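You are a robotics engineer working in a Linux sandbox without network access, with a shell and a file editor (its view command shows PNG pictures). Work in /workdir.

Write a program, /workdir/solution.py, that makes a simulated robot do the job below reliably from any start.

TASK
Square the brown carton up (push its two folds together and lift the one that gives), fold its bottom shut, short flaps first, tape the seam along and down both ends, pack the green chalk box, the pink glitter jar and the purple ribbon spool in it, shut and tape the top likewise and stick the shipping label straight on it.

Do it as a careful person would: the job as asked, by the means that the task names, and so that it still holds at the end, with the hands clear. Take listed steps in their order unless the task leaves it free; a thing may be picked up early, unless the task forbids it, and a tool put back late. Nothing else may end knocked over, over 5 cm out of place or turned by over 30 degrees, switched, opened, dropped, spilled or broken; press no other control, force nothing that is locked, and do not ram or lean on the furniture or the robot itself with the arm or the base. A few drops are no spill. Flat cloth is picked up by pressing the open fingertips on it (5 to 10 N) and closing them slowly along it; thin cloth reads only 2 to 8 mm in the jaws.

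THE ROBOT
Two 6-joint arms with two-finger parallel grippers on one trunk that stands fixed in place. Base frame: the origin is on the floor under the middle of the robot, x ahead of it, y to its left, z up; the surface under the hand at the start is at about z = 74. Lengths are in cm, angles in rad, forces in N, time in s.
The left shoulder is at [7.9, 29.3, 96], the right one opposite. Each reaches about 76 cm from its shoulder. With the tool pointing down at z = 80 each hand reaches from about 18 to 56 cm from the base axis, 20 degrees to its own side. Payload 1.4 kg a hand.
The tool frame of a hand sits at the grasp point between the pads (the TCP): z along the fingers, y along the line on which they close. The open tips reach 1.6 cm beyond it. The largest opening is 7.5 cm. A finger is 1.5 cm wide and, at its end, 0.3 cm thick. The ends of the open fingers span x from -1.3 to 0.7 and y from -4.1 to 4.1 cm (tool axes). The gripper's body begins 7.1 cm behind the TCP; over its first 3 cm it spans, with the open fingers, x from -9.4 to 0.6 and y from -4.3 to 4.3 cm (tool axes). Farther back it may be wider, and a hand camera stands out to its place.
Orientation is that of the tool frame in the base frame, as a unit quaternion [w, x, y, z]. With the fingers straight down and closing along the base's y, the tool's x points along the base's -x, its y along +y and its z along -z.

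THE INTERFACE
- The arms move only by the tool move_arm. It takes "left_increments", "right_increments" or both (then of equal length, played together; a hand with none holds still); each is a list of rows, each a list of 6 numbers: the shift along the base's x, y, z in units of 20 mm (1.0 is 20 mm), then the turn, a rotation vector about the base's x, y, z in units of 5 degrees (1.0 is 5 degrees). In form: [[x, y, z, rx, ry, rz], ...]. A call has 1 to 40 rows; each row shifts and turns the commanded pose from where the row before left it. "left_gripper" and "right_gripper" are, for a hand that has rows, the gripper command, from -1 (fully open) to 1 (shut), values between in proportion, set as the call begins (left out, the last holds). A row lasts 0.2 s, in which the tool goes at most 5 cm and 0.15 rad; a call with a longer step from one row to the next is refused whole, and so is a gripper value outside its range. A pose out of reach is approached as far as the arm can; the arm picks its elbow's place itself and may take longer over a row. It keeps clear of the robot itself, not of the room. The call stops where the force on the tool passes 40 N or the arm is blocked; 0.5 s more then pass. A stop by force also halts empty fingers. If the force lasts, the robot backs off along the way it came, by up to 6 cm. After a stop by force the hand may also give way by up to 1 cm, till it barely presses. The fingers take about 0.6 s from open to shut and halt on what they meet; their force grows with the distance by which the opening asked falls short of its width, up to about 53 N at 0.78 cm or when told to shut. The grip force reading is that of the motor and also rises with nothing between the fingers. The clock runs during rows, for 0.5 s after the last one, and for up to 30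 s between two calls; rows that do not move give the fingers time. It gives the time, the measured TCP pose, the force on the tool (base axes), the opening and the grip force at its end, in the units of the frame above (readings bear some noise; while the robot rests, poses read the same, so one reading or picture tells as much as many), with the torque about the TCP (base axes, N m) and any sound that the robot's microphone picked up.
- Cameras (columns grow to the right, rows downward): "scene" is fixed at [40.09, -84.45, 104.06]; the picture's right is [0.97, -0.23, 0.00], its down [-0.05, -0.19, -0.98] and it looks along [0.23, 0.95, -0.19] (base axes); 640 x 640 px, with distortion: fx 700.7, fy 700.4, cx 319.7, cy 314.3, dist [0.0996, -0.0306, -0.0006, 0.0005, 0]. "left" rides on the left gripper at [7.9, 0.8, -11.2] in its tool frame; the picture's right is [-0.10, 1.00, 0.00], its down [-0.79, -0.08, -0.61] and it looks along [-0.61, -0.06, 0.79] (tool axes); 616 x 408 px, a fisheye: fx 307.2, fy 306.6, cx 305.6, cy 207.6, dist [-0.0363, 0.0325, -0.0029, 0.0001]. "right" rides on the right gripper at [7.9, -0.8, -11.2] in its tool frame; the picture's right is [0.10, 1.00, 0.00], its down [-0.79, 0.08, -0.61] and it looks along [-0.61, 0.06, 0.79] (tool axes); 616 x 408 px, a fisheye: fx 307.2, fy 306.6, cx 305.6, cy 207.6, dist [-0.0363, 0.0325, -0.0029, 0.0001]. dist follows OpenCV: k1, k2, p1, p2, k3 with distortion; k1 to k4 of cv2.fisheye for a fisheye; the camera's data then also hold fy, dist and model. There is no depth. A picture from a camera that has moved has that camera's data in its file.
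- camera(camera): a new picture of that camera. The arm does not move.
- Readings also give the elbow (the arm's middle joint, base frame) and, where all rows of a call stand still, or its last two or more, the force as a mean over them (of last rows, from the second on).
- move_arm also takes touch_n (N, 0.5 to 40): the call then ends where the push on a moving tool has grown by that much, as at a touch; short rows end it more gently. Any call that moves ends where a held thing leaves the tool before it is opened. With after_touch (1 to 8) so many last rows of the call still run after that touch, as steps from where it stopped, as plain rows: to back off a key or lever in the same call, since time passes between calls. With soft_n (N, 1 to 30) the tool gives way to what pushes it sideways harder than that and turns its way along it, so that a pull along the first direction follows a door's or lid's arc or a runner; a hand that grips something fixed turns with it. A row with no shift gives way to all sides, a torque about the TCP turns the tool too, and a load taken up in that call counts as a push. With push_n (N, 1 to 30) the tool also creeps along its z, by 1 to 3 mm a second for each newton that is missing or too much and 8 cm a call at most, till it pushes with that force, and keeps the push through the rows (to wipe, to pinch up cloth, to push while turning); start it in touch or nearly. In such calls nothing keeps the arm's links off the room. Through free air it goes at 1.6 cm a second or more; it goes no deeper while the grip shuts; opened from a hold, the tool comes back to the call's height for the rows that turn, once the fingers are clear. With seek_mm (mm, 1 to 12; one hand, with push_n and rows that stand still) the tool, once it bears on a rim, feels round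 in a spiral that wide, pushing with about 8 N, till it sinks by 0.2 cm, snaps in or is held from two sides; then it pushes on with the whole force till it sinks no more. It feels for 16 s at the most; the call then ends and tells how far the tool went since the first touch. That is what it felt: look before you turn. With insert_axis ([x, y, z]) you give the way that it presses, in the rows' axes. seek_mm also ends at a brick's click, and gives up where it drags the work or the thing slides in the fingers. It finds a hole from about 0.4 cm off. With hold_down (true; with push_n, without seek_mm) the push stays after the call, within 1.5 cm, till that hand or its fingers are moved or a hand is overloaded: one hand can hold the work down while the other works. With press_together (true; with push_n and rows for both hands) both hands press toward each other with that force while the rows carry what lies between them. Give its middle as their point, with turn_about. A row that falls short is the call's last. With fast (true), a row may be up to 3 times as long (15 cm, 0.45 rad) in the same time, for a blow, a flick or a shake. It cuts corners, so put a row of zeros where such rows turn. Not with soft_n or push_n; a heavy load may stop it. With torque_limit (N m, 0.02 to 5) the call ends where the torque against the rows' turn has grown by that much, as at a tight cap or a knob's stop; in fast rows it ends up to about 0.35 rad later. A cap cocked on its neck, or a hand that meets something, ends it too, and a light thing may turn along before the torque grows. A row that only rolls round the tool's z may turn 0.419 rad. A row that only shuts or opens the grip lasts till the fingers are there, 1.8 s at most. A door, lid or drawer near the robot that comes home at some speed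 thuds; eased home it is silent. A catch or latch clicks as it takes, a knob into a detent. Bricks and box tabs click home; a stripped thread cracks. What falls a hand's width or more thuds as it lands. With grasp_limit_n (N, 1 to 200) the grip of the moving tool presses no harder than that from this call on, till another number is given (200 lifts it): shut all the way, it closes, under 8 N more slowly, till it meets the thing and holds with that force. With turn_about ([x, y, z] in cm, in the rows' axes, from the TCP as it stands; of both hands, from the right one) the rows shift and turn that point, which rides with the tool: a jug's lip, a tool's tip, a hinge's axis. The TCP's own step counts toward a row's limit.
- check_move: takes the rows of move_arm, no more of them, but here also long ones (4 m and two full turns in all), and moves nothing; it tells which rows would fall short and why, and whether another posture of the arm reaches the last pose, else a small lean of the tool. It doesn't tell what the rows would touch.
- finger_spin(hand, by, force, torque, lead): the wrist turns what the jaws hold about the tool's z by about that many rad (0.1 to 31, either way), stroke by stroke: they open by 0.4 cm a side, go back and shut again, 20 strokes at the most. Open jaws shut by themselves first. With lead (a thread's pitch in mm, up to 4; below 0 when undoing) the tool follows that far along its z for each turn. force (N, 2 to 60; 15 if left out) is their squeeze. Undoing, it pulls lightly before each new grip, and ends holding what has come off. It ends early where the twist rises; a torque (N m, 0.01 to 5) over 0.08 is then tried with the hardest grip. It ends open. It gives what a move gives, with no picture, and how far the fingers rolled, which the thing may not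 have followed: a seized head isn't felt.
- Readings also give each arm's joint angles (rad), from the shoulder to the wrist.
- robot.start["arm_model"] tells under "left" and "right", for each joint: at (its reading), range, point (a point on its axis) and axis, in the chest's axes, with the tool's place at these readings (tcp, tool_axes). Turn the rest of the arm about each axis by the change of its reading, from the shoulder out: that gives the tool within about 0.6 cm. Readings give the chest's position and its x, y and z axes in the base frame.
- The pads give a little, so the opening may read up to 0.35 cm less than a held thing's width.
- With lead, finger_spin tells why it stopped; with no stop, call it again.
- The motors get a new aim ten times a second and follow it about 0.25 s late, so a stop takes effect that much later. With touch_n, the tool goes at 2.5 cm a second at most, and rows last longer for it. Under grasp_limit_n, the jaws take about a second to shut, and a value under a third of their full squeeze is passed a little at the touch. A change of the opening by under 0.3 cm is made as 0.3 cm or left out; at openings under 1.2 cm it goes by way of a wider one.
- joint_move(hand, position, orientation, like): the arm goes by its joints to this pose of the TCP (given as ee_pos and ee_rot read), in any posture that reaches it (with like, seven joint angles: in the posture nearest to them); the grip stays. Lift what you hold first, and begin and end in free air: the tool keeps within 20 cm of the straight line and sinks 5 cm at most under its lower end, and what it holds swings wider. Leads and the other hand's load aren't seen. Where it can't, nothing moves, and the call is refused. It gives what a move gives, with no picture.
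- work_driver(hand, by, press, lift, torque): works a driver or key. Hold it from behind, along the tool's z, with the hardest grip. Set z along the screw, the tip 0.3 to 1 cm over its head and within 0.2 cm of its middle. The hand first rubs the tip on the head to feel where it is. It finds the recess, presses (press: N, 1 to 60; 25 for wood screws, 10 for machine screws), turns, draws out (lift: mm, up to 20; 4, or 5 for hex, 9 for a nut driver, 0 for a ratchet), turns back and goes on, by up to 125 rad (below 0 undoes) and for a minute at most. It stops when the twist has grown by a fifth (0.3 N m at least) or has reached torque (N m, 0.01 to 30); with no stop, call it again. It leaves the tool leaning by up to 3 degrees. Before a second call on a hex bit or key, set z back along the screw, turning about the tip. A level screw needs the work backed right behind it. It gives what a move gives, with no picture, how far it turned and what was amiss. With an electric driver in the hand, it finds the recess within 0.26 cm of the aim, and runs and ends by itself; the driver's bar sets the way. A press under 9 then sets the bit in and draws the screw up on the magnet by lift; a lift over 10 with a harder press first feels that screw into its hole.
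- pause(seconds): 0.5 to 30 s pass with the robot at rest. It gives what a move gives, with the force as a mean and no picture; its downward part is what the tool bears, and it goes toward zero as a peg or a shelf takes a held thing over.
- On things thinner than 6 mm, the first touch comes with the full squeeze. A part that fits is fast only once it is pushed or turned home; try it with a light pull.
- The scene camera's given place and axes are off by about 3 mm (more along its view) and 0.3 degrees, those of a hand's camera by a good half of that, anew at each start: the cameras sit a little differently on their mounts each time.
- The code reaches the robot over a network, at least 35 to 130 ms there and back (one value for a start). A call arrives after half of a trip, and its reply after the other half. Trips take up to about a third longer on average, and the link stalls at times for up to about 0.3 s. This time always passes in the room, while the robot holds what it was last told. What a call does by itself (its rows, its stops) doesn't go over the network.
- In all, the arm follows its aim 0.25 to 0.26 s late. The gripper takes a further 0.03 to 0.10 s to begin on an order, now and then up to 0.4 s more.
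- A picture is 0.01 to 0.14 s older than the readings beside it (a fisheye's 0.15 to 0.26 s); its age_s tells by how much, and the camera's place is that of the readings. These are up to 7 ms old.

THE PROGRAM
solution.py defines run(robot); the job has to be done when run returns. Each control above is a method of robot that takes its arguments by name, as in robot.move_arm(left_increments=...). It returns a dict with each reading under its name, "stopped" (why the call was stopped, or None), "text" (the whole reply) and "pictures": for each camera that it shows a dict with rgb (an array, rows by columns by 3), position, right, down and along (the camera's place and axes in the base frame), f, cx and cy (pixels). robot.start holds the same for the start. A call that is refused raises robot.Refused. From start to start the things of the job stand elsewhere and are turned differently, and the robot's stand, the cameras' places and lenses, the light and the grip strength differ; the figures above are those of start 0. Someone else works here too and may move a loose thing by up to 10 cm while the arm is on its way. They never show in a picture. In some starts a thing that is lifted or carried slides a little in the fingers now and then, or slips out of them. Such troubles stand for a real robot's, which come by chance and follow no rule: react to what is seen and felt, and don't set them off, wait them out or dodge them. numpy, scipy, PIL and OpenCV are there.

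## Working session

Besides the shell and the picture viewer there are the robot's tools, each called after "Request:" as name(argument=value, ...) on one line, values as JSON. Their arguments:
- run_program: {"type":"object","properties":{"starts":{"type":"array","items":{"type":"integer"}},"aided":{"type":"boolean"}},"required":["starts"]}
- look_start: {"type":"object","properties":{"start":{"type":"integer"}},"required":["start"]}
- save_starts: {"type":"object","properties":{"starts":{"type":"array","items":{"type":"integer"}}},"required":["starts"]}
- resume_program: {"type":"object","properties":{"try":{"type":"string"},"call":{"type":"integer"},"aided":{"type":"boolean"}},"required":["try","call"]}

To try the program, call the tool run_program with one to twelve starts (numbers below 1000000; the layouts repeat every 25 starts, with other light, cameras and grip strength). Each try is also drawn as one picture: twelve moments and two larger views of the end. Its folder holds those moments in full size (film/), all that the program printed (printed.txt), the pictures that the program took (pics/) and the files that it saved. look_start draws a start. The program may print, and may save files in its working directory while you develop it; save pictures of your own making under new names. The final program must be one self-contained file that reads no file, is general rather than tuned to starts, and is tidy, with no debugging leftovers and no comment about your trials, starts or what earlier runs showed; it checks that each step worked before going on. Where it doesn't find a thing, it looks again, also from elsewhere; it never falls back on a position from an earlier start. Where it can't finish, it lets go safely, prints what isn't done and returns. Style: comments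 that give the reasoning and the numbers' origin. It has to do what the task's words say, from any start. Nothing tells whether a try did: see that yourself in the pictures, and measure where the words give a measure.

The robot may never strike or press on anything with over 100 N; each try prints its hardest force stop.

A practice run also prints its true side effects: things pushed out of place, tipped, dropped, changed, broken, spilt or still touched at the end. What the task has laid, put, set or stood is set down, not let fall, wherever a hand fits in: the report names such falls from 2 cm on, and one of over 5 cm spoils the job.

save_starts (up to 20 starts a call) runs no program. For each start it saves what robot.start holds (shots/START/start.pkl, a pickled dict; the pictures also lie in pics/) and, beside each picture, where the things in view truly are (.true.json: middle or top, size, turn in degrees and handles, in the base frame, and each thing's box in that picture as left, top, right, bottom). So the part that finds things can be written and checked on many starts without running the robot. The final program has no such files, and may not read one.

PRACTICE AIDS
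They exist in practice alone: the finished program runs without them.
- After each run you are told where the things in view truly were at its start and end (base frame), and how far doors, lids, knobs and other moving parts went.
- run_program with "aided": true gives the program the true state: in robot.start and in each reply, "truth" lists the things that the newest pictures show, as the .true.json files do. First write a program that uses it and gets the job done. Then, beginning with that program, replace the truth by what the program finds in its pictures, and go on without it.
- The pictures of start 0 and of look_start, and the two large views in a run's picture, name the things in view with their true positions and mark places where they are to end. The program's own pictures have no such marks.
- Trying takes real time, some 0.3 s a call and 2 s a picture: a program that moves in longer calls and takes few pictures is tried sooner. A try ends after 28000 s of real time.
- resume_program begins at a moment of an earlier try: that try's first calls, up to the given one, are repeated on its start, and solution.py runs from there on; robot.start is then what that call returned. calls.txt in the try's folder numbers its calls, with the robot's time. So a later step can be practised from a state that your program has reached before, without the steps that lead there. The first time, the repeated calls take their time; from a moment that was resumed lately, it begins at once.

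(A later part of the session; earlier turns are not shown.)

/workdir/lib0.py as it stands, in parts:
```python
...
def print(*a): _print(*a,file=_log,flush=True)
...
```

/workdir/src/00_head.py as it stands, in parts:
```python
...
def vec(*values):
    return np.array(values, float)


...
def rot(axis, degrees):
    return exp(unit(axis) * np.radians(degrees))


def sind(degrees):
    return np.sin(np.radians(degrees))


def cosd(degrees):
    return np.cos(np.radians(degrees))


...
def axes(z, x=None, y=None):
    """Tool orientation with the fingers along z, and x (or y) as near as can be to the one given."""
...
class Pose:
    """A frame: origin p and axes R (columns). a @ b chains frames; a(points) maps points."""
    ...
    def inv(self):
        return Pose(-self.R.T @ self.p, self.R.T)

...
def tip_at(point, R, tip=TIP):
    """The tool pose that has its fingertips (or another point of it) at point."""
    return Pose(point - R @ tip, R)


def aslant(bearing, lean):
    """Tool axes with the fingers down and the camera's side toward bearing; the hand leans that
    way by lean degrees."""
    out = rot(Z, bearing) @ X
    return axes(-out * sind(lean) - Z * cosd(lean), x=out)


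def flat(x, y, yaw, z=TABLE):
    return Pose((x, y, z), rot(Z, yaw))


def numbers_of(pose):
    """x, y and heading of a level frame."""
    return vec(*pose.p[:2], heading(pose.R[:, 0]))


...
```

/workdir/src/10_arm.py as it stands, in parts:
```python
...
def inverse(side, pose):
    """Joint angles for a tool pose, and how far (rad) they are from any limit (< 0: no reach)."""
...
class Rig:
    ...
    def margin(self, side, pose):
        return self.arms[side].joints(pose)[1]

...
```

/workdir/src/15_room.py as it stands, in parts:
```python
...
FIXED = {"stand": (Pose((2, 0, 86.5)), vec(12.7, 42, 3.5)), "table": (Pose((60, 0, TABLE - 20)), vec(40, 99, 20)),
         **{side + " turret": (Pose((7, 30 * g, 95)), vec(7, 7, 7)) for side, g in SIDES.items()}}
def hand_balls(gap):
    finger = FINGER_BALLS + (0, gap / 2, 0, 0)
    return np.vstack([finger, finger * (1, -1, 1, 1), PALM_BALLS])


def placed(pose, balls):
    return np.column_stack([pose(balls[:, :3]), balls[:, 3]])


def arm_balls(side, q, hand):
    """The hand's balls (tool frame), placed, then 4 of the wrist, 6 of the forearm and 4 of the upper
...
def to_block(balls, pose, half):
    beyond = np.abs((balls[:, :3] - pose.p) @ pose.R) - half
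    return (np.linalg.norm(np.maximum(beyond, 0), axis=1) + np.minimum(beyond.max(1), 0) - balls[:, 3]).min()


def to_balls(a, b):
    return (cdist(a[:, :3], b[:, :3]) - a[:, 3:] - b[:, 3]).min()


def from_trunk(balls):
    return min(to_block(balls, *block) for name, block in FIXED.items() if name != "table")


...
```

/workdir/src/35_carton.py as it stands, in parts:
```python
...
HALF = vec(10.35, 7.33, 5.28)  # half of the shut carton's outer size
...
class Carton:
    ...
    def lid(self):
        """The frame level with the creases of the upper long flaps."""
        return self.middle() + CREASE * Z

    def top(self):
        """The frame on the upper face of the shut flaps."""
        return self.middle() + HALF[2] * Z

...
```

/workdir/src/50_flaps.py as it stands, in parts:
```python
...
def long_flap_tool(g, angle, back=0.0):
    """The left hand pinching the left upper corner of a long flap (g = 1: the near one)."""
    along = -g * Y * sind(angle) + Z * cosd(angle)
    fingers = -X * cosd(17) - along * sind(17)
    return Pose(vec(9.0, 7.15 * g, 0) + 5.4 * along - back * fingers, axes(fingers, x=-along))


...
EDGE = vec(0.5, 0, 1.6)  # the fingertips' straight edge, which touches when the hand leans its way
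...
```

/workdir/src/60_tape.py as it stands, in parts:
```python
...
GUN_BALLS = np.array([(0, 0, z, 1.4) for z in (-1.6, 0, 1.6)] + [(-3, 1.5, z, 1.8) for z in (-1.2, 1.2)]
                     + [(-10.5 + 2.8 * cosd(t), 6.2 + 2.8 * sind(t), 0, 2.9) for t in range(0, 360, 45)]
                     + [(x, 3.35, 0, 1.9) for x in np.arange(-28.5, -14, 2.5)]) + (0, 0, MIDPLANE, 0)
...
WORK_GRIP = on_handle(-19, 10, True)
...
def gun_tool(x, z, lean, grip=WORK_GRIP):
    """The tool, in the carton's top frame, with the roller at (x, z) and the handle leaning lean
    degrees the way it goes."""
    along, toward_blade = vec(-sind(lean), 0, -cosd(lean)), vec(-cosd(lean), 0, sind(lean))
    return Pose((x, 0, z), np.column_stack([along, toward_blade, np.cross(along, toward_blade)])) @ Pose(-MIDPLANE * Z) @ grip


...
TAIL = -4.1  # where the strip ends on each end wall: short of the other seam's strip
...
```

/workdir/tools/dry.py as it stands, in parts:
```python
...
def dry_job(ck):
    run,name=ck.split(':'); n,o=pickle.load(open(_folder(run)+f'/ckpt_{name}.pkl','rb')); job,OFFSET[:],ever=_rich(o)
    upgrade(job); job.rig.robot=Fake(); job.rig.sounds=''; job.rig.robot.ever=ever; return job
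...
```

```bash
cd /workdir && cat src/60_tape.py
```

```text
# ---------------------------------------------------------------- the tape gun
# Frame: origin on the table under the pressure roller as the gun lies on its side plate,
# x from the handle to the head, y toward the blade and the roll.

ROLLER, MIDPLANE, HANDLE = 1.2, 2.9, 2.2  # the roller's radius, the middle plane's height, the handle's width
GUN_WEIGHT, GUN_MIDDLE = 3.5, vec(-12, 5, MIDPLANE)
GUN_BALLS = np.array([(0, 0, z, 1.4) for z in (-1.6, 0, 1.6)] + [(-3, 1.5, z, 1.8) for z in (-1.2, 1.2)]
                     + [(-10.5 + 2.8 * cosd(t), 6.2 + 2.8 * sind(t), 0, 2.9) for t in range(0, 360, 45)]
                     + [(x, 3.35, 0, 1.9) for x in np.arange(-28.5, -14, 2.5)]) + (0, 0, MIDPLANE, 0)


def on_handle(x, lean, camera_to_head=False):
    return Pose((x, 3.35, MIDPLANE - 0.4), axes(vec(sind(lean), 0, -cosd(lean)), y=-Y if camera_to_head else Y))


# Only the working grip lets the wrist lead the gun along the seam, but it takes a gun only near by and
# turned to the left. The others reach ever farther, and hold it ever farther from its weight.
WORK_GRIP = on_handle(-19, 10, True)
CARRY_GRIPS = [on_handle(*at) for at in ((-21.5, 10), (-21.5, 25), (-22, 40), (-24, 48))]


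def carry_grip(rig, *places):
    """The first grip in which the gun is easily reached at all these places, or else the best."""
    return max(CARRY_GRIPS, key=lambda grip: min(0.15, *(rig.margin("right", place @ grip) for place in places)))


def burden(rig, grip):
    """Tells the right arm that it bears the gun in this grip."""
    arm = rig.arms["right"]
    arm.holds, arm.held = ("gun", grip), placed(grip.inv(), GUN_BALLS)
    arm.weight, arm.weight_at, arm.push_at = GUN_WEIGHT, grip.inv()(GUN_MIDDLE), grip.inv()(MIDPLANE * Z)


def take_gun(rig, choose):
    find(rig, "gun", "right")
    grip = close_in(rig, "right", "gun", choose, 6.0, hover=7)
    rig.homes.setdefault("gun", rig.things["gun"])
    rig.grip("right", 0, grasp_limit_n=200)
    st(rig, 'gun', 'right')  # DEV
    if not -0.4 < rig.gap("right") - HANDLE < 0.7:
        raise Trouble("missed the gun's handle")
    burden(rig, grip)
    del rig.room["gun"]
    rise(rig, "right", 5, speed=1.0)
    showgun(rig, grip)  # DEV


def lay_gun(rig, place):
    grip = rig.arms["right"].holds[1]
    travel(rig, "right", eased(rig, "right", place @ grip + 4 * Z), speed=2.2)
    rig.settle("right")
    showgun(rig, grip)  # DEV
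    rig.go("right", eased(rig, "right", place @ grip), speed=0.6)
    rig.arms["right"].empty()
    put(rig, "gun", place)
    rig.go("right", rig.aim("right"))  # the arm no longer bears its weight
    rig.grip("right", 6.0)
    showerr(rig, "gun", place)  # DEV
    rise(rig, "right", 7)
    showerr(rig, "gun", place)  # DEV


def move_gun(rig, place):
    for _ in range(3):
        if alike(rig.things["gun"], place, 2.5, 8):
            return
        take_gun(rig, lambda gun: carry_grip(rig, gun, place))
        lay_gun(rig, place)
        find(rig, "gun", "right")
    raise Trouble("the gun does not come to lie where it should")


def measure_grip(rig):
    """How the gun truly sits in the working grip, from the rims of its roll and core in the hand's camera."""
    def grip(dx, dy, dz, pitch):
        return WORK_GRIP.turned(rot(Y, pitch), WORK_GRIP.p) + (dx, dy, dz)

    def misses(numbers):
        return ((view.project((tool @ grip(*numbers).inv())(points)) - pixels) * normals).sum(1)

    view, tool, ring, numbers = rig.look("right"), rig.where("right"), circle(1, 0, 90), np.zeros(4)
    warmth = view.chroma[..., 0] - view.chroma[..., 1]
    for reach in (35, 15, 7, 4):
        gun, found = tool @ grip(*numbers).inv(), []
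        # Glare may bleach the roll, so its blue core leads.
        for radius, channel in [(3.75, -warmth)] + [(5.5, warmth)] * (reach < 10):
            rim = radius * ring + (-10.5, 6.2, 5.3)
            pixels, normals, sharp = view.edges(channel, gun(rim), ring @ gun.R.T, np.cross(Z, ring) @ gun.R.T, reach, 0.1)
            found.append((rim[sharp], pixels[sharp], normals[sharp]))
        points, pixels, normals = map(np.concatenate, zip(*found))
        if len(points) < 15:
            raise Trouble("the gun is not in the hand as it should be")
        numbers = least_squares(lambda numbers: np.r_[misses(numbers), reach * numbers * (0, 1, 1, 0.03)], numbers, loss="soft_l1").x
    note("  grip", numbers, len(points), np.median(np.abs(misses(numbers))))  # DEV
    numbers[1:] -= (numbers[1], 0, 1.2)  # what a gun that sits true reads, by the dark seam round its core
    burden(rig, grip(*numbers))
    if not alike(grip(*numbers), WORK_GRIP, 1.6, 7):
        raise Trouble("the gun has slid in the fingers")
    return grip(*numbers)


def gun_tool(x, z, lean, grip=WORK_GRIP):
    """The tool, in the carton's top frame, with the roller at (x, z) and the handle leaning lean
    degrees the way it goes."""
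    along, toward_blade = vec(-sind(lean), 0, -cosd(lean)), vec(-cosd(lean), 0, sind(lean))
    return Pose((x, 0, z), np.column_stack([along, toward_blade, np.cross(along, toward_blade)])) @ Pose(-MIDPLANE * Z) @ grip


AT_WALL = HALF[0] + ROLLER
TAIL = -4.1  # where the strip ends on each end wall: short of the other seam's strip
BRACE = tip_at(vec(6, -5.6, 0), aslant(-60, 68), EDGE)  # beside the gun's way, on the far flap


def tape_seam(rig, carton):
    """Rolls one strip up the right end, along the seam and down the left end, where the blade cuts
    it. The left hand holds the flaps down, then the carton against the roller's push. Once the tape
    sticks the strip is finished come what may, as breaking off would tear it."""
    top, arm = carton.top(), rig.arms["right"]

    def roll(x, z, lean, ahead, down, rest=0):
        held = vec(0, 0, rig.arms["left"].push[2]) - 0.6 * ahead * top.R[:, 0]
        rig.play({"right": rig.line("right", top @ gun_tool(x, z, lean, grip), speed=0.5, spin=0.05), "left": [rig.aim("left")]},
                 pushes={"right": top.R @ vec(ahead, 0, -down), "left": held}, rest=rest)
        at = top.inv()(rig.where("right")(arm.push_at))
        note(f'#{rig.robot.n}', f1((x, z, lean, ahead, down)), 'at', f1(at), 'box', f1((top.inv() @ true_box(rig)).p[:2]), rig.reply.get('heard', ''), flapstr(rig.robot.truth)[10:24])  # DEV
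        return at

    def lay(x, z, lean, ahead, down, rest=0):
        """The tape sticks only under some 3 N, and then it is heard to rip off the roll; else press harder."""
        rig.sounds = ""
        for harder in (1, 1.2, 1.4):
            at = roll(x, z, lean, harder * ahead, harder * down, rest)
            if "snap" in rig.sounds:
                raise Trouble("the tape has torn")
            if "rip" in rig.sounds:
                break
            rest = 2
        return at

    travel(rig, "right", top @ gun_tool(-15, TAIL, -10), speed=2.2, rest=2)
    grip = measure_grip(rig)
    hold_shut(rig, carton)
    roll(-AT_WALL - 0.9, TAIL, -10, 0, 0)
    rig.settle("right", point=arm.push_at)
    showgun(rig, grip)  # DEV
    roll(-AT_WALL, TAIL, -10, 0, 0)
    lay(-AT_WALL, TAIL, -10, 5, 0, rest=2)
    if "rip" not in rig.sounds:
        raise Trouble("the tape does not catch on the end wall")
    x, _, z = lay(-AT_WALL, -1.4, -10, 5, 0)
    # Over the edge the roller springs forward, 1.2 cm for each newton; it goes on from where it has got to.
    for z in np.arange(max(z + 0.4, -0.8), 3, 0.4):
        if x > -9.0:  # the long flaps begin 0.7 cm short of the wall
            break
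        x = roll(-AT_WALL + max(0, z - 0.4), z, -10, 2.8, 0)[0]
    arm.aim, arm.push = top @ gun_tool(x, ROLLER, -10, grip), -5 * Z
    lay(x + 0.4, ROLLER, -10, 0.3, 5.5, rest=2)  # the tape tears if it is drawn over 4 cm without sticking
    lay(max(-4, x + 2), ROLLER, -10, 0.3, 5.5)
    carton.flaps[:] = 90
    rig.play({"left": [rig.aim("left")] * 2}, pushes={"left": NO_PUSH})
    rig.go("left", rig.aim("left") + (3 * Z + 2 * top.R[:, 0]), speed=1)
    rig.go("left", top @ BRACE + 3 * Z, top @ BRACE + 1.5 * Z, gap=0)
    rig.go("left", top @ BRACE, speed=0.5)
    rig.play({"left": [top @ BRACE] * 3}, pushes={"left": -9.5 * Z})
    lay(2, ROLLER, 20, 0.3, 5.5)
    z = lay(8.5, ROLLER, 55, 0.3, 5.5)[2]
    for x in np.arange(9.2, 14.5, 0.5):
        if z < 0:
            break
        z = roll(x, ROLLER, 55, 0.3, 4.5)[2]
    roll(AT_WALL, -1.5, 55, -3, 0.5)
    roll(AT_WALL, -1.6, 55, -5, 0)
    lay(AT_WALL, TAIL, 55, -5, 0)
    # Raising the handle by some 20 degrees brings the blade onto the tape.
    for lean in (27, 18, 10):
        roll(AT_WALL, TAIL, lean, -3.5, 0)
        if "snap" in rig.sounds:
            break
    roll(AT_WALL, TAIL, lean, 0, 0)
    roll(AT_WALL + 3, TAIL, 27, 0, 0)
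    rig.go("right", top @ gun_tool(AT_WALL + 4, 3, 27, grip), speed=1)
    rig.play({"left": [rig.aim("left")] * 2}, pushes={"left": NO_PUSH})
    rig.shift("left", 5 * Z)
    rig.room["carton"] = carton.block()


def shows(views, face, spots, beside):
    """The share of the spots on a face of the carton (a frame, z outward) that look unlike the bare card
    beside each in any view, as glare may hide that in one. None if most of them are out of sight."""
    points = face(np.stack([spots, *beside]))
    seen, unlike = np.zeros((2, len(spots)), bool)
    for view in views:
        if unit(view.pose.p - face.p) @ face.R[:, 2] > 0.45:  # seen more aslant, the tape's sheen hides its colour
            clear, *looks = (view.sample(channel, points.reshape(-1, 3)).reshape(points.shape[:2])
                             for channel in (1.0 - view.hidden, np.log(view.light), *view.chroma.transpose(2, 0, 1)))
            looks, clear = np.stack(looks, 2), clear.min(0) > 0.9
            seen |= clear
            # Sheen may make the tape as light and as blue as card, but it stays redder (by 0.1 in log R/G).
            # So weighted, tape and label differ from card by 0.25 and more, card from card by under 0.15.
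            unlike |= clear & (np.linalg.norm((looks[0] - looks[1:]) * (1, 2.5, 1), axis=2).min(0) > 0.16)
    return unlike[seen].mean() if seen.mean() > 0.6 else None


def check_tape(views, carton):
    """The strip must lie on both flaps all along, and run 3 cm down the ends, as far as these are in view."""
    top = carton.top()
    faces = [(top, np.arange(-9, 9.1, 1))] + [(top @ Pose(g * HALF[0] * X, rot(Y, 90 * g)), g * np.arange(1, 3.1, 0.4)) for g in (1, -1)]
    for face, xs in faces:
        spots = np.array([(x, y, 0) for x in xs for y in (-0.8, 0.8)])
        share = shows(views, face, spots, [spots * (1, 0, 0) + y * Y for y in (-5, 5)])
        note("  tape", share)  # DEV
        if share is not None and share < 0.6:
            raise Trouble("the tape does not cover the seam and both ends")
```

```bash
cd /workdir && cat src/00_head.py | sed -n 1,135p
```

```text
"""Square, tape, pack, seal and label a shipping carton with two soft arms."""
from contextlib import suppress
from copy import copy
from itertools import islice, product

import cv2
import numpy as np
from scipy.ndimage import gaussian_filter, map_coordinates, maximum_filter, uniform_filter
from scipy.optimize import least_squares, minimize
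from scipy.spatial.distance import cdist
from scipy.spatial.transform import Rotation

TABLE = 74.0  # height of the work top, cm
SIDES = {"left": 1, "right": -1}  # the sign of y on each arm's side
OTHER = {"left": "right", "right": "left"}


class Trouble(Exception):
    """A step did not work."""


class NoWay(Trouble):
    """An arm cannot get to a pose from where it is."""


class Halted(Trouble):
    """The robot ended a move early: it met something, or lost what it held."""


# ---------------------------------------------------------------- geometry

def vec(*values):
    return np.array(values, float)


X, Y, Z = np.eye(3)
NO_PUSH = np.zeros(3)
DOWN = np.diag([-1.0, 1.0, -1.0])  # fingers down, closing along the base's y


def unit(v):
    v = np.asarray(v, float)
    return v / np.linalg.norm(v)


def exp(v):
    """Rotation matrix of a rotation vector (rad)."""
    return cv2.Rodrigues(np.asarray(v, float).copy())[0]


def log(R):
    return Rotation.from_matrix(R).as_rotvec()


def rot(axis, degrees):
    return exp(unit(axis) * np.radians(degrees))


def sind(degrees):
    return np.sin(np.radians(degrees))


def cosd(degrees):
    return np.cos(np.radians(degrees))


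def heading(v):
    return np.degrees(np.arctan2(v[1], v[0]))


def wrap(degrees, period=360.0):
    return (degrees + period / 2) % period - period / 2


def axes(z, x=None, y=None):
    """Tool orientation with the fingers along z, and x (or y) as near as can be to the one given."""
    z = unit(z)
    if x is not None:
        x = unit(x - z * (x @ z))
        return np.column_stack([x, np.cross(z, x), z])
    y = unit(y - z * (y @ z))
    return np.column_stack([np.cross(y, z), y, z])


class Pose:
    """A frame: origin p and axes R (columns). a @ b chains frames; a(points) maps points."""

    def __init__(self, p=(0, 0, 0), R=np.eye(3)):
        self.p, self.R = np.array(p, float), np.array(R, float)

    def __matmul__(self, other):
        return Pose(self(other.p), self.R @ other.R)

    def __call__(self, points):
        return np.asarray(points, float) @ self.R.T + self.p

    def __add__(self, shift):
        return Pose(self.p + shift, self.R)

    def inv(self):
        return Pose(-self.R.T @ self.p, self.R.T)

    def turned(self, R, about):
        return Pose(about + R @ (self.p - about), R @ self.R)

    def toward(self, other, t):
        return Pose(self.p + t * (other.p - self.p), exp(t * log(other.R @ self.R.T)) @ self.R)


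TIP = vec(-0.1, 0, 1.6)  # middle of the shut fingertips in the tool frame


def tip_at(point, R, tip=TIP):
    """The tool pose that has its fingertips (or another point of it) at point."""
    return Pose(point - R @ tip, R)


def aslant(bearing, lean):
    """Tool axes with the fingers down and the camera's side toward bearing; the hand leans that
    way by lean degrees."""
    out = rot(Z, bearing) @ X
    return axes(-out * sind(lean) - Z * cosd(lean), x=out)


def flat(x, y, yaw, z=TABLE):
    return Pose((x, y, z), rot(Z, yaw))


def numbers_of(pose):
    """x, y and heading of a level frame."""
    return vec(*pose.p[:2], heading(pose.R[:, 0]))


def alike(a, b, cm, degrees):
    return np.linalg.norm(a.p - b.p) < cm and np.degrees(np.linalg.norm(log(a.R @ b.R.T))) < degrees
```

```bash
cd /workdir && cat > /tmp/a.py <<'E'
exec(open('/workdir/tools/dry.py').read())
job=dry_job('109_start168:8'); rig=job.rig
for place,sh in ((flat(46.1,-21.4,137.3),-4),(flat(46.2,-19.2,153.7),-2),(flat(46.5,-13,137),0),(flat(50,-14.5,137),0),(flat(47,-20.5,137),0)):
    c=Carton(place); c.lying,c.sealed=False,True; lid=c.lid()
    for g in (1,-1):
      for ang in (0,60,72,76):
        p=lid@Pose((7.3*g*sind(sh),0,0))@long_flap_tool(g,ang); q,m=inverse('left',p); A=arm_balls('left',q,hand_balls(0))
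        d=[(min(to_block(b[None],*blk) for n,blk in FIXED.items() if n!='table')) for b in A]
        n=len(A)-14
        print(np.round(numbers_of(place)),g,ang,'q',np.round(q,2),'hand %.1f wrist %s fore %s upper %s'%(min(d[:n]),np.round(d[n:n+4],1),np.round(d[n+4:n+10],1),np.round(d[n+10:],1)), 'self %.1f'%to_balls(A[:n],A[-4:]))
E
python3 /tmp/a.py; sed -n 1,110p src/10_arm.py
```

```text
[ 46. -21. 137.] 1 0 q [ 1.1  0.7  1.8 -0.6  2.   0.1] hand 7.9 wrist [11.6  9.2  8.5  7.8] fore [12.4 14.2 16.2 15.2 14.1 13.9] upper [ 8.8  3.7 -1.3 -5.6] self 26.2
[ 46. -21. 137.] 1 60 q [ 0.9  0.8  2.  -1.1  1.4  1.1] hand 8.2 wrist [16.4 14.3 11.5  8.4] fore [10.9 11.7 13.2 12.7 12.  12.5] upper [ 7.3  2.2 -2.5 -6.2] self 24.0
[ 46. -21. 137.] 1 72 q [ 0.8  0.9  2.  -1.3  1.4  1.2] hand 8.3 wrist [16.2 15.1 12.   8.8] fore [10.5 10.7 11.9 13.2 12.1 12.2] upper [ 7.   1.8 -2.9 -6.2] self 23.5
[ 46. -21. 137.] 1 76 q [ 0.8  0.9  2.  -1.3  1.4  1.3] hand 8.3 wrist [16.1 15.3 12.2  8.9] fore [10.5 10.4 11.4 13.3 12.3 12.2] upper [ 6.9  1.7 -2.9 -6.1] self 23.3
[ 46. -21. 137.] -1 0 q [ 0.8  0.5  2.1 -0.7  1.6  0. ] hand 16.8 wrist [20.8 16.7 14.5 12.4] fore [15.9 14.9 13.1 12.2 12.4 13.7] upper [ 8.7  3.9 -0.7 -5.2] self 24.9
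[ 46. -21. 137.] -1 60 q [ 1.1  0.8  1.9 -1.   2.2 -1. ] hand 7.2 wrist [9.2 6.3 4.3 2.3] fore [ 6.   8.1 10.7 13.6 13.5 13.3] upper [ 8.3  3.3 -1.6 -5.5] self 24.8
[ 46. -21. 137.] -1 72 q [ 1.1  0.9  1.9 -1.2  2.2 -1.2] hand 6.2 wrist [6.9 5.4 3.3 1. ] fore [ 3.4  5.3  7.9 11.  14.  13.5] upper [ 8.4  3.5 -1.1 -5.1] self 24.5
[ 46. -21. 137.] -1 76 q [ 1.2  1.   1.9 -1.2  2.3 -1.3] hand 6.0 wrist [6.3 5.2 3.1 0.8] fore [ 2.7  4.3  7.  10.  13.3 13.5] upper [ 8.5  3.6 -0.9 -4.9] self 24.4
[ 46. -19. 154.] 1 0 q [ 1.2  0.8  1.6 -0.4  2.3  0.3] hand 5.8 wrist [7.  7.4 7.6 7.6] fore [12.2 13.9 15.7 17.3 15.3 14. ] upper [ 8.9  3.7 -1.4 -5.5] self 27.3
[ 46. -19. 154.] 1 60 q [ 1.   0.8  2.1 -1.1  1.9  1.1] hand 6.0 wrist [11.7  9.2  6.8  4.2] fore [ 7.5  9.2 11.7 12.7 12.2 12.9] upper [ 7.8  2.9 -2.  -6. ] self 23.6
[ 46. -19. 154.] 1 72 q [ 1.   0.9  2.1 -1.3  1.8  1.3] hand 6.0 wrist [10.9  9.7  7.   4.2] fore [ 6.3  7.5  9.7 12.6 12.2 12.6] upper [ 7.5  2.5 -2.2 -5.8] self 22.8
[ 46. -19. 154.] 1 76 q [ 1.   0.9  2.1 -1.4  1.8  1.4] hand 6.0 wrist [10.7  9.8  7.1  4.2] fore [ 6.1  7.   9.1 11.9 12.2 12.6] upper [ 7.4  2.4 -2.2 -5.7] self 22.6
[ 46. -19. 154.] -1 0 q [ 1.   0.5  2.1 -0.7  2.1  0.2] hand 11.6 wrist [16.7 12.1 10.7  9.5] fore [13.8 14.3 12.7 12.2 12.7 14.2] upper [ 9.2  4.2 -0.5 -5.1] self 24.6
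[ 46. -19. 154.] -1 60 q [ 1.2  0.9  1.8 -0.8  2.6 -0.8] hand 4.9 wrist [7.4 4.1 2.6 1.1] fore [ 5.3  7.6 10.1 12.9 14.8 13.8] upper [ 8.8  3.7 -1.1 -5.1] self 26.2
[ 46. -19. 154.] -1 72 q [ 1.2  1.   1.7 -1.   2.6 -1.1] hand 4.2 wrist [ 5.2  3.4  1.5 -0.5] fore [ 2.4  4.5  7.2 10.1 13.1 14.1] upper [ 9.1  4.1 -0.5 -4.7] self 25.0
[ 46. -19. 154.] -1 76 q [ 1.2  1.1  1.7 -1.   2.6 -1.2] hand 4.1 wrist [ 4.6  3.2  1.4 -0.6] fore [ 1.6  3.4  6.1  9.  12.1 14.2] upper [ 9.2  4.3 -0.3 -4.6] self 24.3
[ 46. -13. 137.] 1 0 q [ 1.1  0.4  2.2 -0.8  1.9  0.1] hand 7.9 wrist [14.3  9.3  8.3  7.5] fore [12.5 13.1 11.9 11.8 12.8 14.7] upper [ 9.6  4.6 -0.2 -5. ] self 23.8
[ 46. -13. 137.] 1 60 q [ 0.7  0.7  2.3 -1.3  1.3  1. ] hand 8.3 wrist [16.6 14.5 11.2  7.7] fore [10.8 11.8 10.3  9.9 10.8 12.7] upper [ 7.5  2.5 -1.7 -5.7] self 21.7
[ 46. -13. 137.] 1 72 q [ 0.7  0.8  2.3 -1.4  1.2  1.2] hand 8.4 wrist [16.4 15.2 11.8  8.1] fore [10.5 11.1 11.3 10.4 10.8 12.3] upper [ 7.   1.8 -2.6 -6.2] self 21.1
[ 46. -13. 137.] 1 76 q [ 0.7  0.9  2.3 -1.5  1.2  1.3] hand 8.4 wrist [16.3 15.4 11.9  8.2] fore [10.4 10.8 11.7 10.7 10.9 12.2] upper [ 6.9  1.7 -3.  -6.4] self 20.9
[ 46. -13. 137.] -1 0 q [ 0.7  0.4  2.3 -0.8  1.5 -0. ] hand 17.7 wrist [21.7 17.5 14.9 12.5] fore [12.9 11.  10.2 10.7 12.2 14.6] upper [ 9.7  4.8 -0.1 -4.9] self 23.0
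[ 46. -13. 137.] -1 60 q [ 1.   0.7  2.3 -1.2  2.1 -1. ] hand 8.0 wrist [10.   7.2  4.8  2.3] fore [ 6.3  8.7 11.7 11.  11.6 13.1] upper [ 8.   3.1 -1.7 -5.8] self 22.3
[ 46. -13. 137.] -1 72 q [ 1.   0.8  2.2 -1.4  2.1 -1.2] hand 7.0 wrist [7.7 6.2 3.7 1.1] fore [ 3.9  6.   9.1 11.9 11.8 12.9] upper [ 7.8  2.9 -2.  -5.7] self 21.8
[ 46. -13. 137.] -1 76 q [ 1.1  0.9  2.2 -1.4  2.1 -1.3] hand 6.8 wrist [7.1 6.  3.6 0.9] fore [ 3.2  5.1  8.1 11.6 12.  12.9] upper [ 7.8  2.9 -1.9 -5.5] self 21.6
[ 50. -14. 137.] 1 0 q [ 1.   0.5  2.1 -0.7  1.8  0.1] hand 11.4 wrist [16.6 12.1 10.6  9.3] fore [13.5 15.2 13.4 12.6 12.8 14. ] upper [ 9.   4.  -0.6 -5.2] self 24.8
[ 50. -14. 137.] 1 60 q [ 0.7  0.8  2.1 -1.2  1.2  1. ] hand 11.8 wrist [20.  18.  14.6 11. ] fore [13.5 13.8 12.6 11.4 11.4 12.5] upper [ 7.3  2.2 -2.1 -6. ] self 23.1
[ 50. -14. 137.] 1 72 q [ 0.7  0.9  2.1 -1.3  1.2  1.2] hand 11.9 wrist [19.8 18.7 15.2 11.5] fore [13.3 13.2 13.5 12.  11.5 12.2] upper [ 6.9  1.7 -3.  -6.4] self 22.6
[ 50. -14. 137.] 1 76 q [ 0.6  0.9  2.1 -1.4  1.2  1.3] hand 11.9 wrist [19.7 18.9 15.4 11.6] fore [13.3 13.1 13.8 12.3 11.7 12.2] upper [ 6.9  1.7 -3.3 -6.6] self 22.5
[ 50. -14. 137.] -1 0 q [ 0.6  0.5  2.1 -0.8  1.5 -0. ] hand 21.2 wrist [24.7 20.8 18.  15.2] fore [16.3 13.9 12.3 11.8 12.3 13.9] upper [ 8.9  4.1 -0.5 -5.2] self 24.5
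[ 50. -14. 137.] -1 60 q [ 0.9  0.8  2.1 -1.1  2.  -1. ] hand 11.5 wrist [13.  10.6  8.   5.3] fore [ 8.4 10.  12.2 12.2 11.9 12.8] upper [ 7.6  2.7 -2.1 -6. ] self 23.4
[ 50. -14. 137.] -1 72 q [ 1.   0.9  2.1 -1.3  2.1 -1.2] hand 10.5 wrist [11.   9.7  7.1  4.2] fore [ 6.4  7.6  9.8 12.6 12.2 12.6] upper [ 7.5  2.5 -2.2 -5.7] self 23.0
[ 50. -14. 137.] -1 76 q [ 1.   0.9  2.1 -1.3  2.1 -1.3] hand 10.3 wrist [10.4  9.5  6.9  4.1] fore [ 5.9  6.8  8.9 11.8 12.4 12.6] upper [ 7.5  2.5 -2.  -5.6] self 22.8
[ 47. -20. 137.] 1 0 q [ 1.1  0.6  1.9 -0.6  1.9  0.1] hand 8.4 wrist [13.   9.7  8.8  8. ] fore [12.6 14.4 16.4 14.7 13.8 13.9] upper [ 8.8  3.7 -1.2 -5.5] self 25.9
[ 47. -20. 137.] 1 60 q [ 0.8  0.8  2.  -1.1  1.4  1. ] hand 8.8 wrist [17.  15.  12.   8.9] fore [11.4 12.  13.5 12.4 11.8 12.4] upper [ 7.2  2.1 -2.4 -6.1] self 23.8
[ 47. -20. 137.] 1 72 q [ 0.8  0.9  2.  -1.3  1.4  1.2] hand 8.9 wrist [16.8 15.7 12.6  9.2] fore [11.  11.1 12.3 12.8 12.  12.2] upper [ 6.9  1.7 -3.1 -6.4] self 23.3
[ 47. -20. 137.] 1 76 q [ 0.8  0.9  2.  -1.3  1.3  1.3] hand 8.9 wrist [16.7 15.9 12.8  9.4] fore [11.  10.9 11.8 13.1 12.1 12.1] upper [ 6.9  1.6 -3.2 -6.3] self 23.1
[ 47. -20. 137.] -1 0 q [ 0.8  0.5  2.  -0.7  1.6  0. ] hand 18.2 wrist [22.  18.  15.7 13.4] fore [16.6 15.2 13.3 12.3 12.4 13.6] upper [ 8.5  3.8 -0.8 -5.3] self 25.0
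[ 47. -20. 137.] -1 60 q [ 1.1  0.8  1.9 -1.   2.2 -1. ] hand 8.5 wrist [10.3  7.7  5.5  3.3] fore [ 6.7  8.5 10.9 13.7 13.3 13.2] upper [ 8.1  3.1 -1.8 -5.6] self 24.8
[ 47. -20. 137.] -1 72 q [ 1.1  0.9  1.9 -1.2  2.2 -1.2] hand 7.5 wrist [8.1 6.7 4.5 2.1] fore [ 4.3  5.8  8.3 11.2 13.8 13.3] upper [ 8.2  3.3 -1.3 -5.2] self 24.5
[ 47. -20. 137.] -1 76 q [ 1.1  1.   1.9 -1.2  2.2 -1.3] hand 7.3 wrist [7.5 6.5 4.3 1.9] fore [ 3.7  5.   7.3 10.2 13.4 13.3] upper [ 8.3  3.4 -1.1 -5. ] self 24.4


# ---------------------------------------------------------------- the arms
# Link lengths and joint ranges are those of robot.start["arm_model"], reduced to
# the six joints that move: turret, shoulder, elbow, wrist pitch, wrist swing, roll.

UPPER, FORE, FORE_BEND = 26.4, np.hypot(24.5, 6.0), np.arctan2(6.0, 24.5)
WRIST, HAND, HAND_SIDE = 7.4, 16.63, 4.4
LOW = vec(-2.583, -1.536, 0.035, -1.536, 0.035, -2.059)
HIGH = vec(3.019, 2.059, 3.054, 1.536, 3.107, 2.059)
AHEAD = np.array([[0, 0, 1.0], [0, 1, 0], [-1, 0, 0]])  # the tool with a straight wrist
# The servos act as springs (N m/rad: force reading against lag) with dry friction
# (N m: lag at rest times stiffness). Both are fed forward.
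STIFFNESS = vec(80, 80, 80, 10, 10, 10)
FRICTION = vec(0.33, 1.05, 0.8, 0.105, 0.095, 0.07)
# Beyond the encoders the links bend (rad per N m) and have a little play (rad).
BENDING = np.radians([0.1, 0.11, 0.06, 0.45, 0.45, 0.45])
PLAY = np.radians([0.16, 0.04, 0.04, 0.03, 0.07, 0.0])
CAMERA = vec(7.9, 0, -11.2)  # about where a hand's camera sits in the tool frame


def inverse(side, pose):
    """Joint angles for a tool pose, and how far (rad) they are from any limit (< 0: no reach)."""
    g, R = SIDES[side], pose.R
    w = pose.p - HAND * R[:, 2] - HAND_SIDE * R[:, 0] - (6, 30 * g, 96)
    turret = np.arctan2(w[1], w[0])
    c, s = np.cos(turret), np.sin(turret)
    M = np.array([[c, s, 0], [-s, c, 0], [0, 0, 1]]) @ R @ AHEAD.T
    swing, roll = np.arcsin(np.clip(M[1, 0], -1, 1)), np.arctan2(-M[1, 2], M[1, 1])
    pitch = (np.arctan2(-M[2, 0], M[0, 0]) + np.pi / 2) % (2 * np.pi) - np.pi / 2
    r, h = np.hypot(w[0], w[1]) - 2 - WRIST * np.cos(pitch), w[2] + WRIST * np.sin(pitch)
    span = np.hypot(r, h)
    bend = np.arccos(np.clip((span ** 2 - UPPER ** 2 - FORE ** 2) / (2 * UPPER * FORE), -1, 1))
    shoulder = np.arctan2(r, h) - np.arctan2(FORE * np.sin(bend), UPPER + FORE * np.cos(bend))
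    elbow = bend + FORE_BEND
    q = vec(-g * turret, shoulder, elbow, pitch + np.pi / 2 - shoulder - elbow,
            np.pi / 2 + g * swing, -g * roll)
    return q, min((q - LOW).min(), (HIGH - q).min(), (UPPER + FORE - span) / 10)


def chain(side, q):
    """The tool pose, and a point on each joint's axis and its direction."""
    g = SIDES[side]
    out, across = vec(np.cos(q[0]), -g * np.sin(q[0]), 0), vec(g * np.sin(q[0]), np.cos(q[0]), 0)
    base = vec(6, 30 * g, 96)
    shoulder = base + 2 * out
    elbow = shoulder + UPPER * (np.sin(q[1]) * out + np.cos(q[1]) * Z)
    lean = q[1] + q[2] - FORE_BEND
    wrist = elbow + FORE * (np.sin(lean) * out + np.cos(lean) * Z)
    lean = q[1] + q[2] + q[3]
    ahead = np.sin(lean) * out + np.cos(lean) * Z
    up = np.cross(ahead, across)
    hub = wrist + WRIST * ahead
    z = np.sin(q[4]) * ahead - g * np.cos(q[4]) * across
    y0 = np.cross(up, z)
    x, y = -np.cos(q[5]) * up - g * np.sin(q[5]) * y0, np.cos(q[5]) * y0 - g * np.sin(q[5]) * up
    pose = Pose(hub + HAND * z + HAND_SIDE * x, np.column_stack([x, y, z]))
    return (pose, np.array([base, shoulder, elbow, wrist, hub, hub]),
            np.array([-g * Z, across, across, across, g * up, -g * z]))


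def forward(side, q):
    return chain(side, q)[0]


def torques(side, q, force, point):
    """Joint torques (N m) of a force (N, base axes) at a point of the tool (tool frame)."""
    pose, points, directions = chain(side, q)
    return (np.cross(pose(point) - points, force) * directions).sum(1) / 100


def own_weight(side, q):
    """Joint torques of the arm's own weight; rough masses, as they only scale BENDING."""
    pose, points, directions = chain(side, q)
    places = [points[1:3].mean(0), points[2:4].mean(0), points[3:5].mean(0), points[4],
              points[4] + 7 * pose.R[:, 2]]
    total = np.zeros(6)
    for carried_by, mass, place in zip((2, 3, 4, 4, 6), (1.4, 1.0, 0.45, 0.35, 0.75), places):
        moment = (np.cross(place - points, -9.81 * mass * Z) * directions).sum(1) / 100
        total[:carried_by] += moment[:carried_by]
    return total


class Arm:
    """One arm: what it is told, where it is meant to be, and how its readings err."""

    def __init__(self, side):
        self.side = side
        self.error = np.zeros(15)  # joint zeros (rad), hand mount (cm, rad), arm's foot (cm)
        self.told, self.sure = None, True  # the robot's commanded pose, and whether it is known for certain
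        self.aim = None  # where the tool is truly meant to be
        self.outlook = None  # the last aim that was only for a picture, and may be given up
        self.read = None  # joint readings at the last reply
        self.way = np.zeros(6)  # way in which each joint last went, -1 to 1
        self.trim = np.zeros(6)  # what settling has added to the joint commands
        self.weight, self.weight_at = 0.0, np.zeros(3)  # N, and its place in the tool frame
        self.holds = None  # the name of what the hand carries, and the grip on it
        self.held = np.zeros((0, 4))  # balls (tool frame) round that
        self.push, self.push_at = np.zeros(3), TIP  # force that the tool is to exert

    def empty(self):
        self.holds, self.held, self.weight, self.push_at = None, np.zeros((0, 4)), 0.0, TIP

    def load(self, q, push):
        return (torques(self.side, q, -self.weight * Z, self.weight_at)
                - torques(self.side, q, push, self.push_at))

    def flex(self, q, push):
        return BENDING * (own_weight(self.side, q) + self.load(q, push)) - PLAY * self.way
```

```bash
cd /workdir && cat > /tmp/a.py <<'E'
exec(open('/workdir/tools/dry.py').read())
job=dry_job('109_start168:8'); rig=job.rig
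def lft(g,angle,tilt,back=0.0):
    along = -g * Y * sind(angle) + Z * cosd(angle)
    fingers = -X * cosd(tilt) - along * sind(tilt)
    return Pose(vec(9.0, 7.15 * g, 0) + 5.4 * along - back * fingers, axes(fingers, x=-along))
for place,sealed in ((flat(46.1,-21.4,137.3),1),(flat(46.5,-13,137),0),(flat(45,-13,141),0),(flat(45.5,-11.5,133),0),(flat(50,-14.5,137),1)):
    c=Carton(place); c.lying,c.sealed=False,bool(sealed); lid=c.lid()
    for g in (-1,1):
      out=f'{np.round(numbers_of(place))} z {lid.p[2]:.1f} g {g}'
      for tilt in (17,10,5,0):
        P=[lid@lft(g,a,tilt) for a in (0,20,40,60,76)]+[lid@lft(g,0,tilt,5),lid@lft(g,46,tilt,5)]
        m=[rig.margin('left',p) for p in P]; d=[from_trunk(arm_balls('left',inverse('left',p)[0],hand_balls(0))[:-4]) for p in P]
        out+=f' | {tilt}: m {min(m):.2f}#{np.argmin(m)} tr {min(d):.1f}#{np.argmin(d)}'
      print(out)
# brace variants
print()
for place in (flat(50,-14.5,137),flat(46.5,-13,137)):
  c=Carton(place); c.lying,c.sealed=False,True; top=c.top() if place.p[0]>48 else c.top()+7.1*Z
  gunb=np.vstack([hand_balls(2.2), placed(WORK_GRIP.inv(), GUN_BALLS)])
  path=[(-4,1.2,-10),(0,1.2,8),(2,1.2,20),(5,1.2,37),(8.5,1.2,55),(11.5,1.2,55),(11.5,-1.5,55),(11.5,TAIL,55),(11.5,TAIL,27),(11.5,TAIL,10),(14.5,TAIL,27),(15.5,3,27)]
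  Rb=[arm_balls('right',inverse('right',top@gun_tool(*a))[0],gunb) for a in path]
  for x,b,lean,roll in [(6,-60,68,0),(6,-60,60,0),(6,-45,68,0),(6,-30,68,0),(6,-75,68,0),(6,-90,68,0),(6,-60,68,45),(6,-60,68,-45),(6,-60,68,90),(6,-60,68,-90),(6,-60,75,-90),(6,-60,75,90),(3,-60,68,0),(0,-60,68,0),(3,-45,68,0)]:
    p=top@tip_at(vec(x,-5.6,0),aslant(b,lean)@rot(Z,roll),EDGE); q,m=inverse('left',p); A=arm_balls('left',q,hand_balls(0))
    d=[to_balls(A,r) for r in Rb]
    print(x,b,lean,roll,f'm {m:.2f} arms {min(d):.1f}#{np.argmin(d)} low {(A[:,2]-A[:,3]).min()-top.p[2]+10.55:.1f} feeder {to_block(A,*rig.room["feeder"]):.1f} label {to_block(A,*rig.room["label"]):.1f} box {to_block(A[20:],top+-HALF[2]*Z,HALF):.1f}', np.round(q,1))
E
python3 /tmp/a.py
```

```text
[ 46. -21. 137.] z 84.4 g -1 | 17: m 0.26#4 tr 1.2#4 | 10: m 0.15#4 tr 1.4#4 | 5: m 0.07#4 tr 0.5#6 | 0: m -0.04#6 tr 0.2#6
[ 46. -21. 137.] z 84.4 g 1 | 17: m 0.13#4 tr 4.0#5 | 10: m 0.06#4 tr 3.4#6 | 5: m 0.01#4 tr 1.6#6 | 0: m -0.03#6 tr -0.7#5
[ 46. -13. 137.] z 91.2 g -1 | 17: m 0.23#4 tr 2.9#4 | 10: m 0.13#4 tr 2.6#4 | 5: m 0.06#4 tr 2.6#4 | 0: m -0.00#4 tr 2.7#4
[ 46. -13. 137.] z 91.2 g 1 | 17: m 0.19#4 tr 5.3#5 | 10: m 0.10#4 tr 4.8#6 | 5: m 0.04#4 tr 4.4#6 | 0: m -0.01#4 tr 4.1#6
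[ 45. -13. 141.] z 91.2 g -1 | 17: m 0.25#4 tr 1.8#4 | 10: m 0.14#4 tr 1.3#4 | 5: m 0.06#4 tr 1.0#4 | 0: m -0.01#4 tr 1.0#4
[ 45. -13. 141.] z 91.2 g 1 | 17: m 0.15#4 tr 3.2#5 | 10: m 0.06#4 tr 2.5#6 | 5: m 0.01#4 tr 2.1#6 | 0: m -0.03#4 tr 1.9#6
[ 46. -12. 133.] z 91.2 g -1 | 17: m 0.16#4 tr 2.6#4 | 10: m 0.06#4 tr 2.4#4 | 5: m -0.00#4 tr 2.4#4 | 0: m -0.06#4 tr 2.5#4
[ 46. -12. 133.] z 91.2 g 1 | 17: m 0.17#4 tr 5.3#5 | 10: m 0.07#4 tr 4.8#6 | 5: m 0.01#4 tr 4.0#6 | 0: m -0.05#4 tr 3.5#6
[ 50. -14. 137.] z 84.4 g -1 | 17: m 0.11#4 tr 4.1#4 | 10: m 0.01#4 tr 3.6#6 | 5: m -0.06#4 tr 3.0#6 | 0: m -0.15#6 tr 2.8#6
[ 50. -14. 137.] z 84.4 g 1 | 17: m 0.08#4 tr 8.0#5 | 10: m -0.01#4 tr 5.3#5 | 5: m -0.07#4 tr 3.0#5 | 0: m -0.14#6 tr 0.8#5

6 -60 68 0 m 0.40 arms 2.2#3 low 6.1 feeder -1.0 label -0.7 box 4.3 [ 0.4  1.   1.1  0.6  0.4 -1.1]
6 -60 60 0 m 0.37 arms 2.0#3 low 8.3 feeder 0.8 label 1.0 box 4.7 [ 0.5  1.   1.   0.7  0.6 -1.1]
6 -45 68 0 m 0.58 arms 2.2#3 low 6.1 feeder 2.4 label 1.5 box 4.0 [ 0.5  0.8  1.6 -0.1  0.6 -0.6]
6 -30 68 0 m 0.84 arms 0.9#8 low 6.1 feeder 6.5 label 4.6 box 3.7 [ 0.5  0.7  1.8 -0.4  0.9 -0.3]
6 -75 68 0 m -0.35 arms 1.1#4 low 5.7 feeder -1.9 label -1.1 box 4.5 [ 0.4  1.4  0.2  1.6  0.4 -1.7]
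6 -90 68 0 m -1.05 arms -0.2#10 low 5.1 feeder 0.5 label 0.7 box 3.5 [ 0.4  1.5  0.2  2.1  0.5 -2.3]
6 -60 68 45 m 0.22 arms 2.1#4 low 8.3 feeder 0.8 label 0.7 box 3.7 [ 0.4  0.9  1.4  0.4  0.4 -1.8]
6 -60 68 -45 m 0.15 arms 2.6#3 low 8.3 feeder 4.1 label 3.3 box 5.2 [ 0.4  1.2  0.7  0.8  0.4 -0.3]
6 -60 68 90 m -0.61 arms 2.1#4 low 9.3 feeder 5.0 label 2.3 box 4.1 [ 0.4  0.9  1.5  0.3  0.4 -2.7]
6 -60 68 -90 m 0.02 arms 2.8#3 low 9.3 feeder 1.7 label 1.7 box 5.1 [0.4 1.4 0.4 0.9 0.4 0.4]
6 -60 75 -90 m 0.11 arms 2.8#3 low 8.2 feeder 0.6 label 0.5 box 5.0 [0.4 1.4 0.7 0.6 0.3 0.5]
6 -60 75 90 m -0.49 arms 2.1#4 low 8.2 feeder 4.4 label 1.4 box 3.9 [ 0.4  0.9  1.6  0.1  0.3 -2.5]
3 -60 68 0 m 0.23 arms 2.2#2 low 6.1 feeder -1.5 label -1.6 box 3.9 [ 0.5  1.1  0.8  0.7  0.4 -1. ]
0 -60 68 0 m -0.03 arms 2.0#1 low 6.1 feeder -1.5 label -1.6 box 3.8 [ 0.5  1.4  0.2  0.9  0.4 -1. ]
3 -45 68 0 m 0.59 arms 2.2#2 low 6.1 feeder 1.3 label -1.3 box 3.0 [ 0.5  0.9  1.4 -0.   0.6 -0.6]
6 -60 68 0 m 0.40 arms 2.2#3 low 6.1 feeder 6.4 label 6.6 box 4.3 [ 0.4  0.7  1.3  0.6  0.4 -1.1]
6 -60 60 0 m 0.54 arms 2.0#3 low 8.3 feeder 8.4 label 8.6 box 4.7 [ 0.5  0.8  1.2  0.8  0.6 -1.1]
6 -45 68 0 m 0.59 arms 2.2#3 low 6.1 feeder 8.8 label 8.3 box 4.0 [ 0.5  0.5  1.7  0.   0.6 -0.6]
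6 -30 68 0 m 0.85 arms 0.9#8 low 6.1 feeder 12.0 label 10.9 box 3.7 [ 0.5  0.4  1.9 -0.3  0.9 -0.3]
6 -75 68 0 m -0.22 arms 2.0#4 low 5.8 feeder 5.4 label 5.5 box 4.7 [ 0.4  1.3  0.2  1.8  0.4 -1.7]
6 -90 68 0 m -0.78 arms -0.1#7 low 4.4 feeder 4.8 label 4.8 box 2.9 [ 0.4  1.4  0.2  2.2  0.5 -2.3]
6 -60 68 45 m 0.23 arms 2.1#4 low 8.3 feeder 7.9 label 7.8 box 3.7 [ 0.4  0.6  1.6  0.5  0.4 -1.8]
6 -60 68 -45 m 0.39 arms 2.6#3 low 8.3 feeder 11.6 label 10.5 box 5.2 [ 0.4  0.9  1.   0.8  0.4 -0.3]
6 -60 68 90 m -0.61 arms 2.1#4 low 9.3 feeder 11.7 label 9.8 box 4.1 [ 0.4  0.6  1.7  0.4  0.4 -2.7]
6 -60 68 -90 m 0.31 arms 2.8#3 low 9.3 feeder 8.9 label 8.7 box 5.1 [0.4 1.  0.9 0.8 0.4 0.4]
6 -60 75 -90 m 0.26 arms 2.8#3 low 8.2 feeder 7.7 label 7.6 box 5.0 [0.4 1.  1.1 0.6 0.3 0.5]
6 -60 75 90 m -0.49 arms 2.1#4 low 8.2 feeder 10.8 label 8.7 box 3.9 [ 0.4  0.6  1.8  0.1  0.3 -2.5]
3 -60 68 0 m 0.41 arms 2.2#2 low 6.1 feeder 5.9 label 5.6 box 3.9 [ 0.5  0.9  1.1  0.7  0.4 -1. ]
0 -60 68 0 m 0.21 arms 2.0#1 low 6.1 feeder 5.7 label 5.5 box 3.9 [ 0.5  1.   0.8  0.8  0.5 -1. ]
3 -45 68 0 m 0.60 arms 2.2#2 low 6.1 feeder 7.6 label 6.6 box 3.0 [ 0.5  0.6  1.6  0.1  0.6 -0.6]
```

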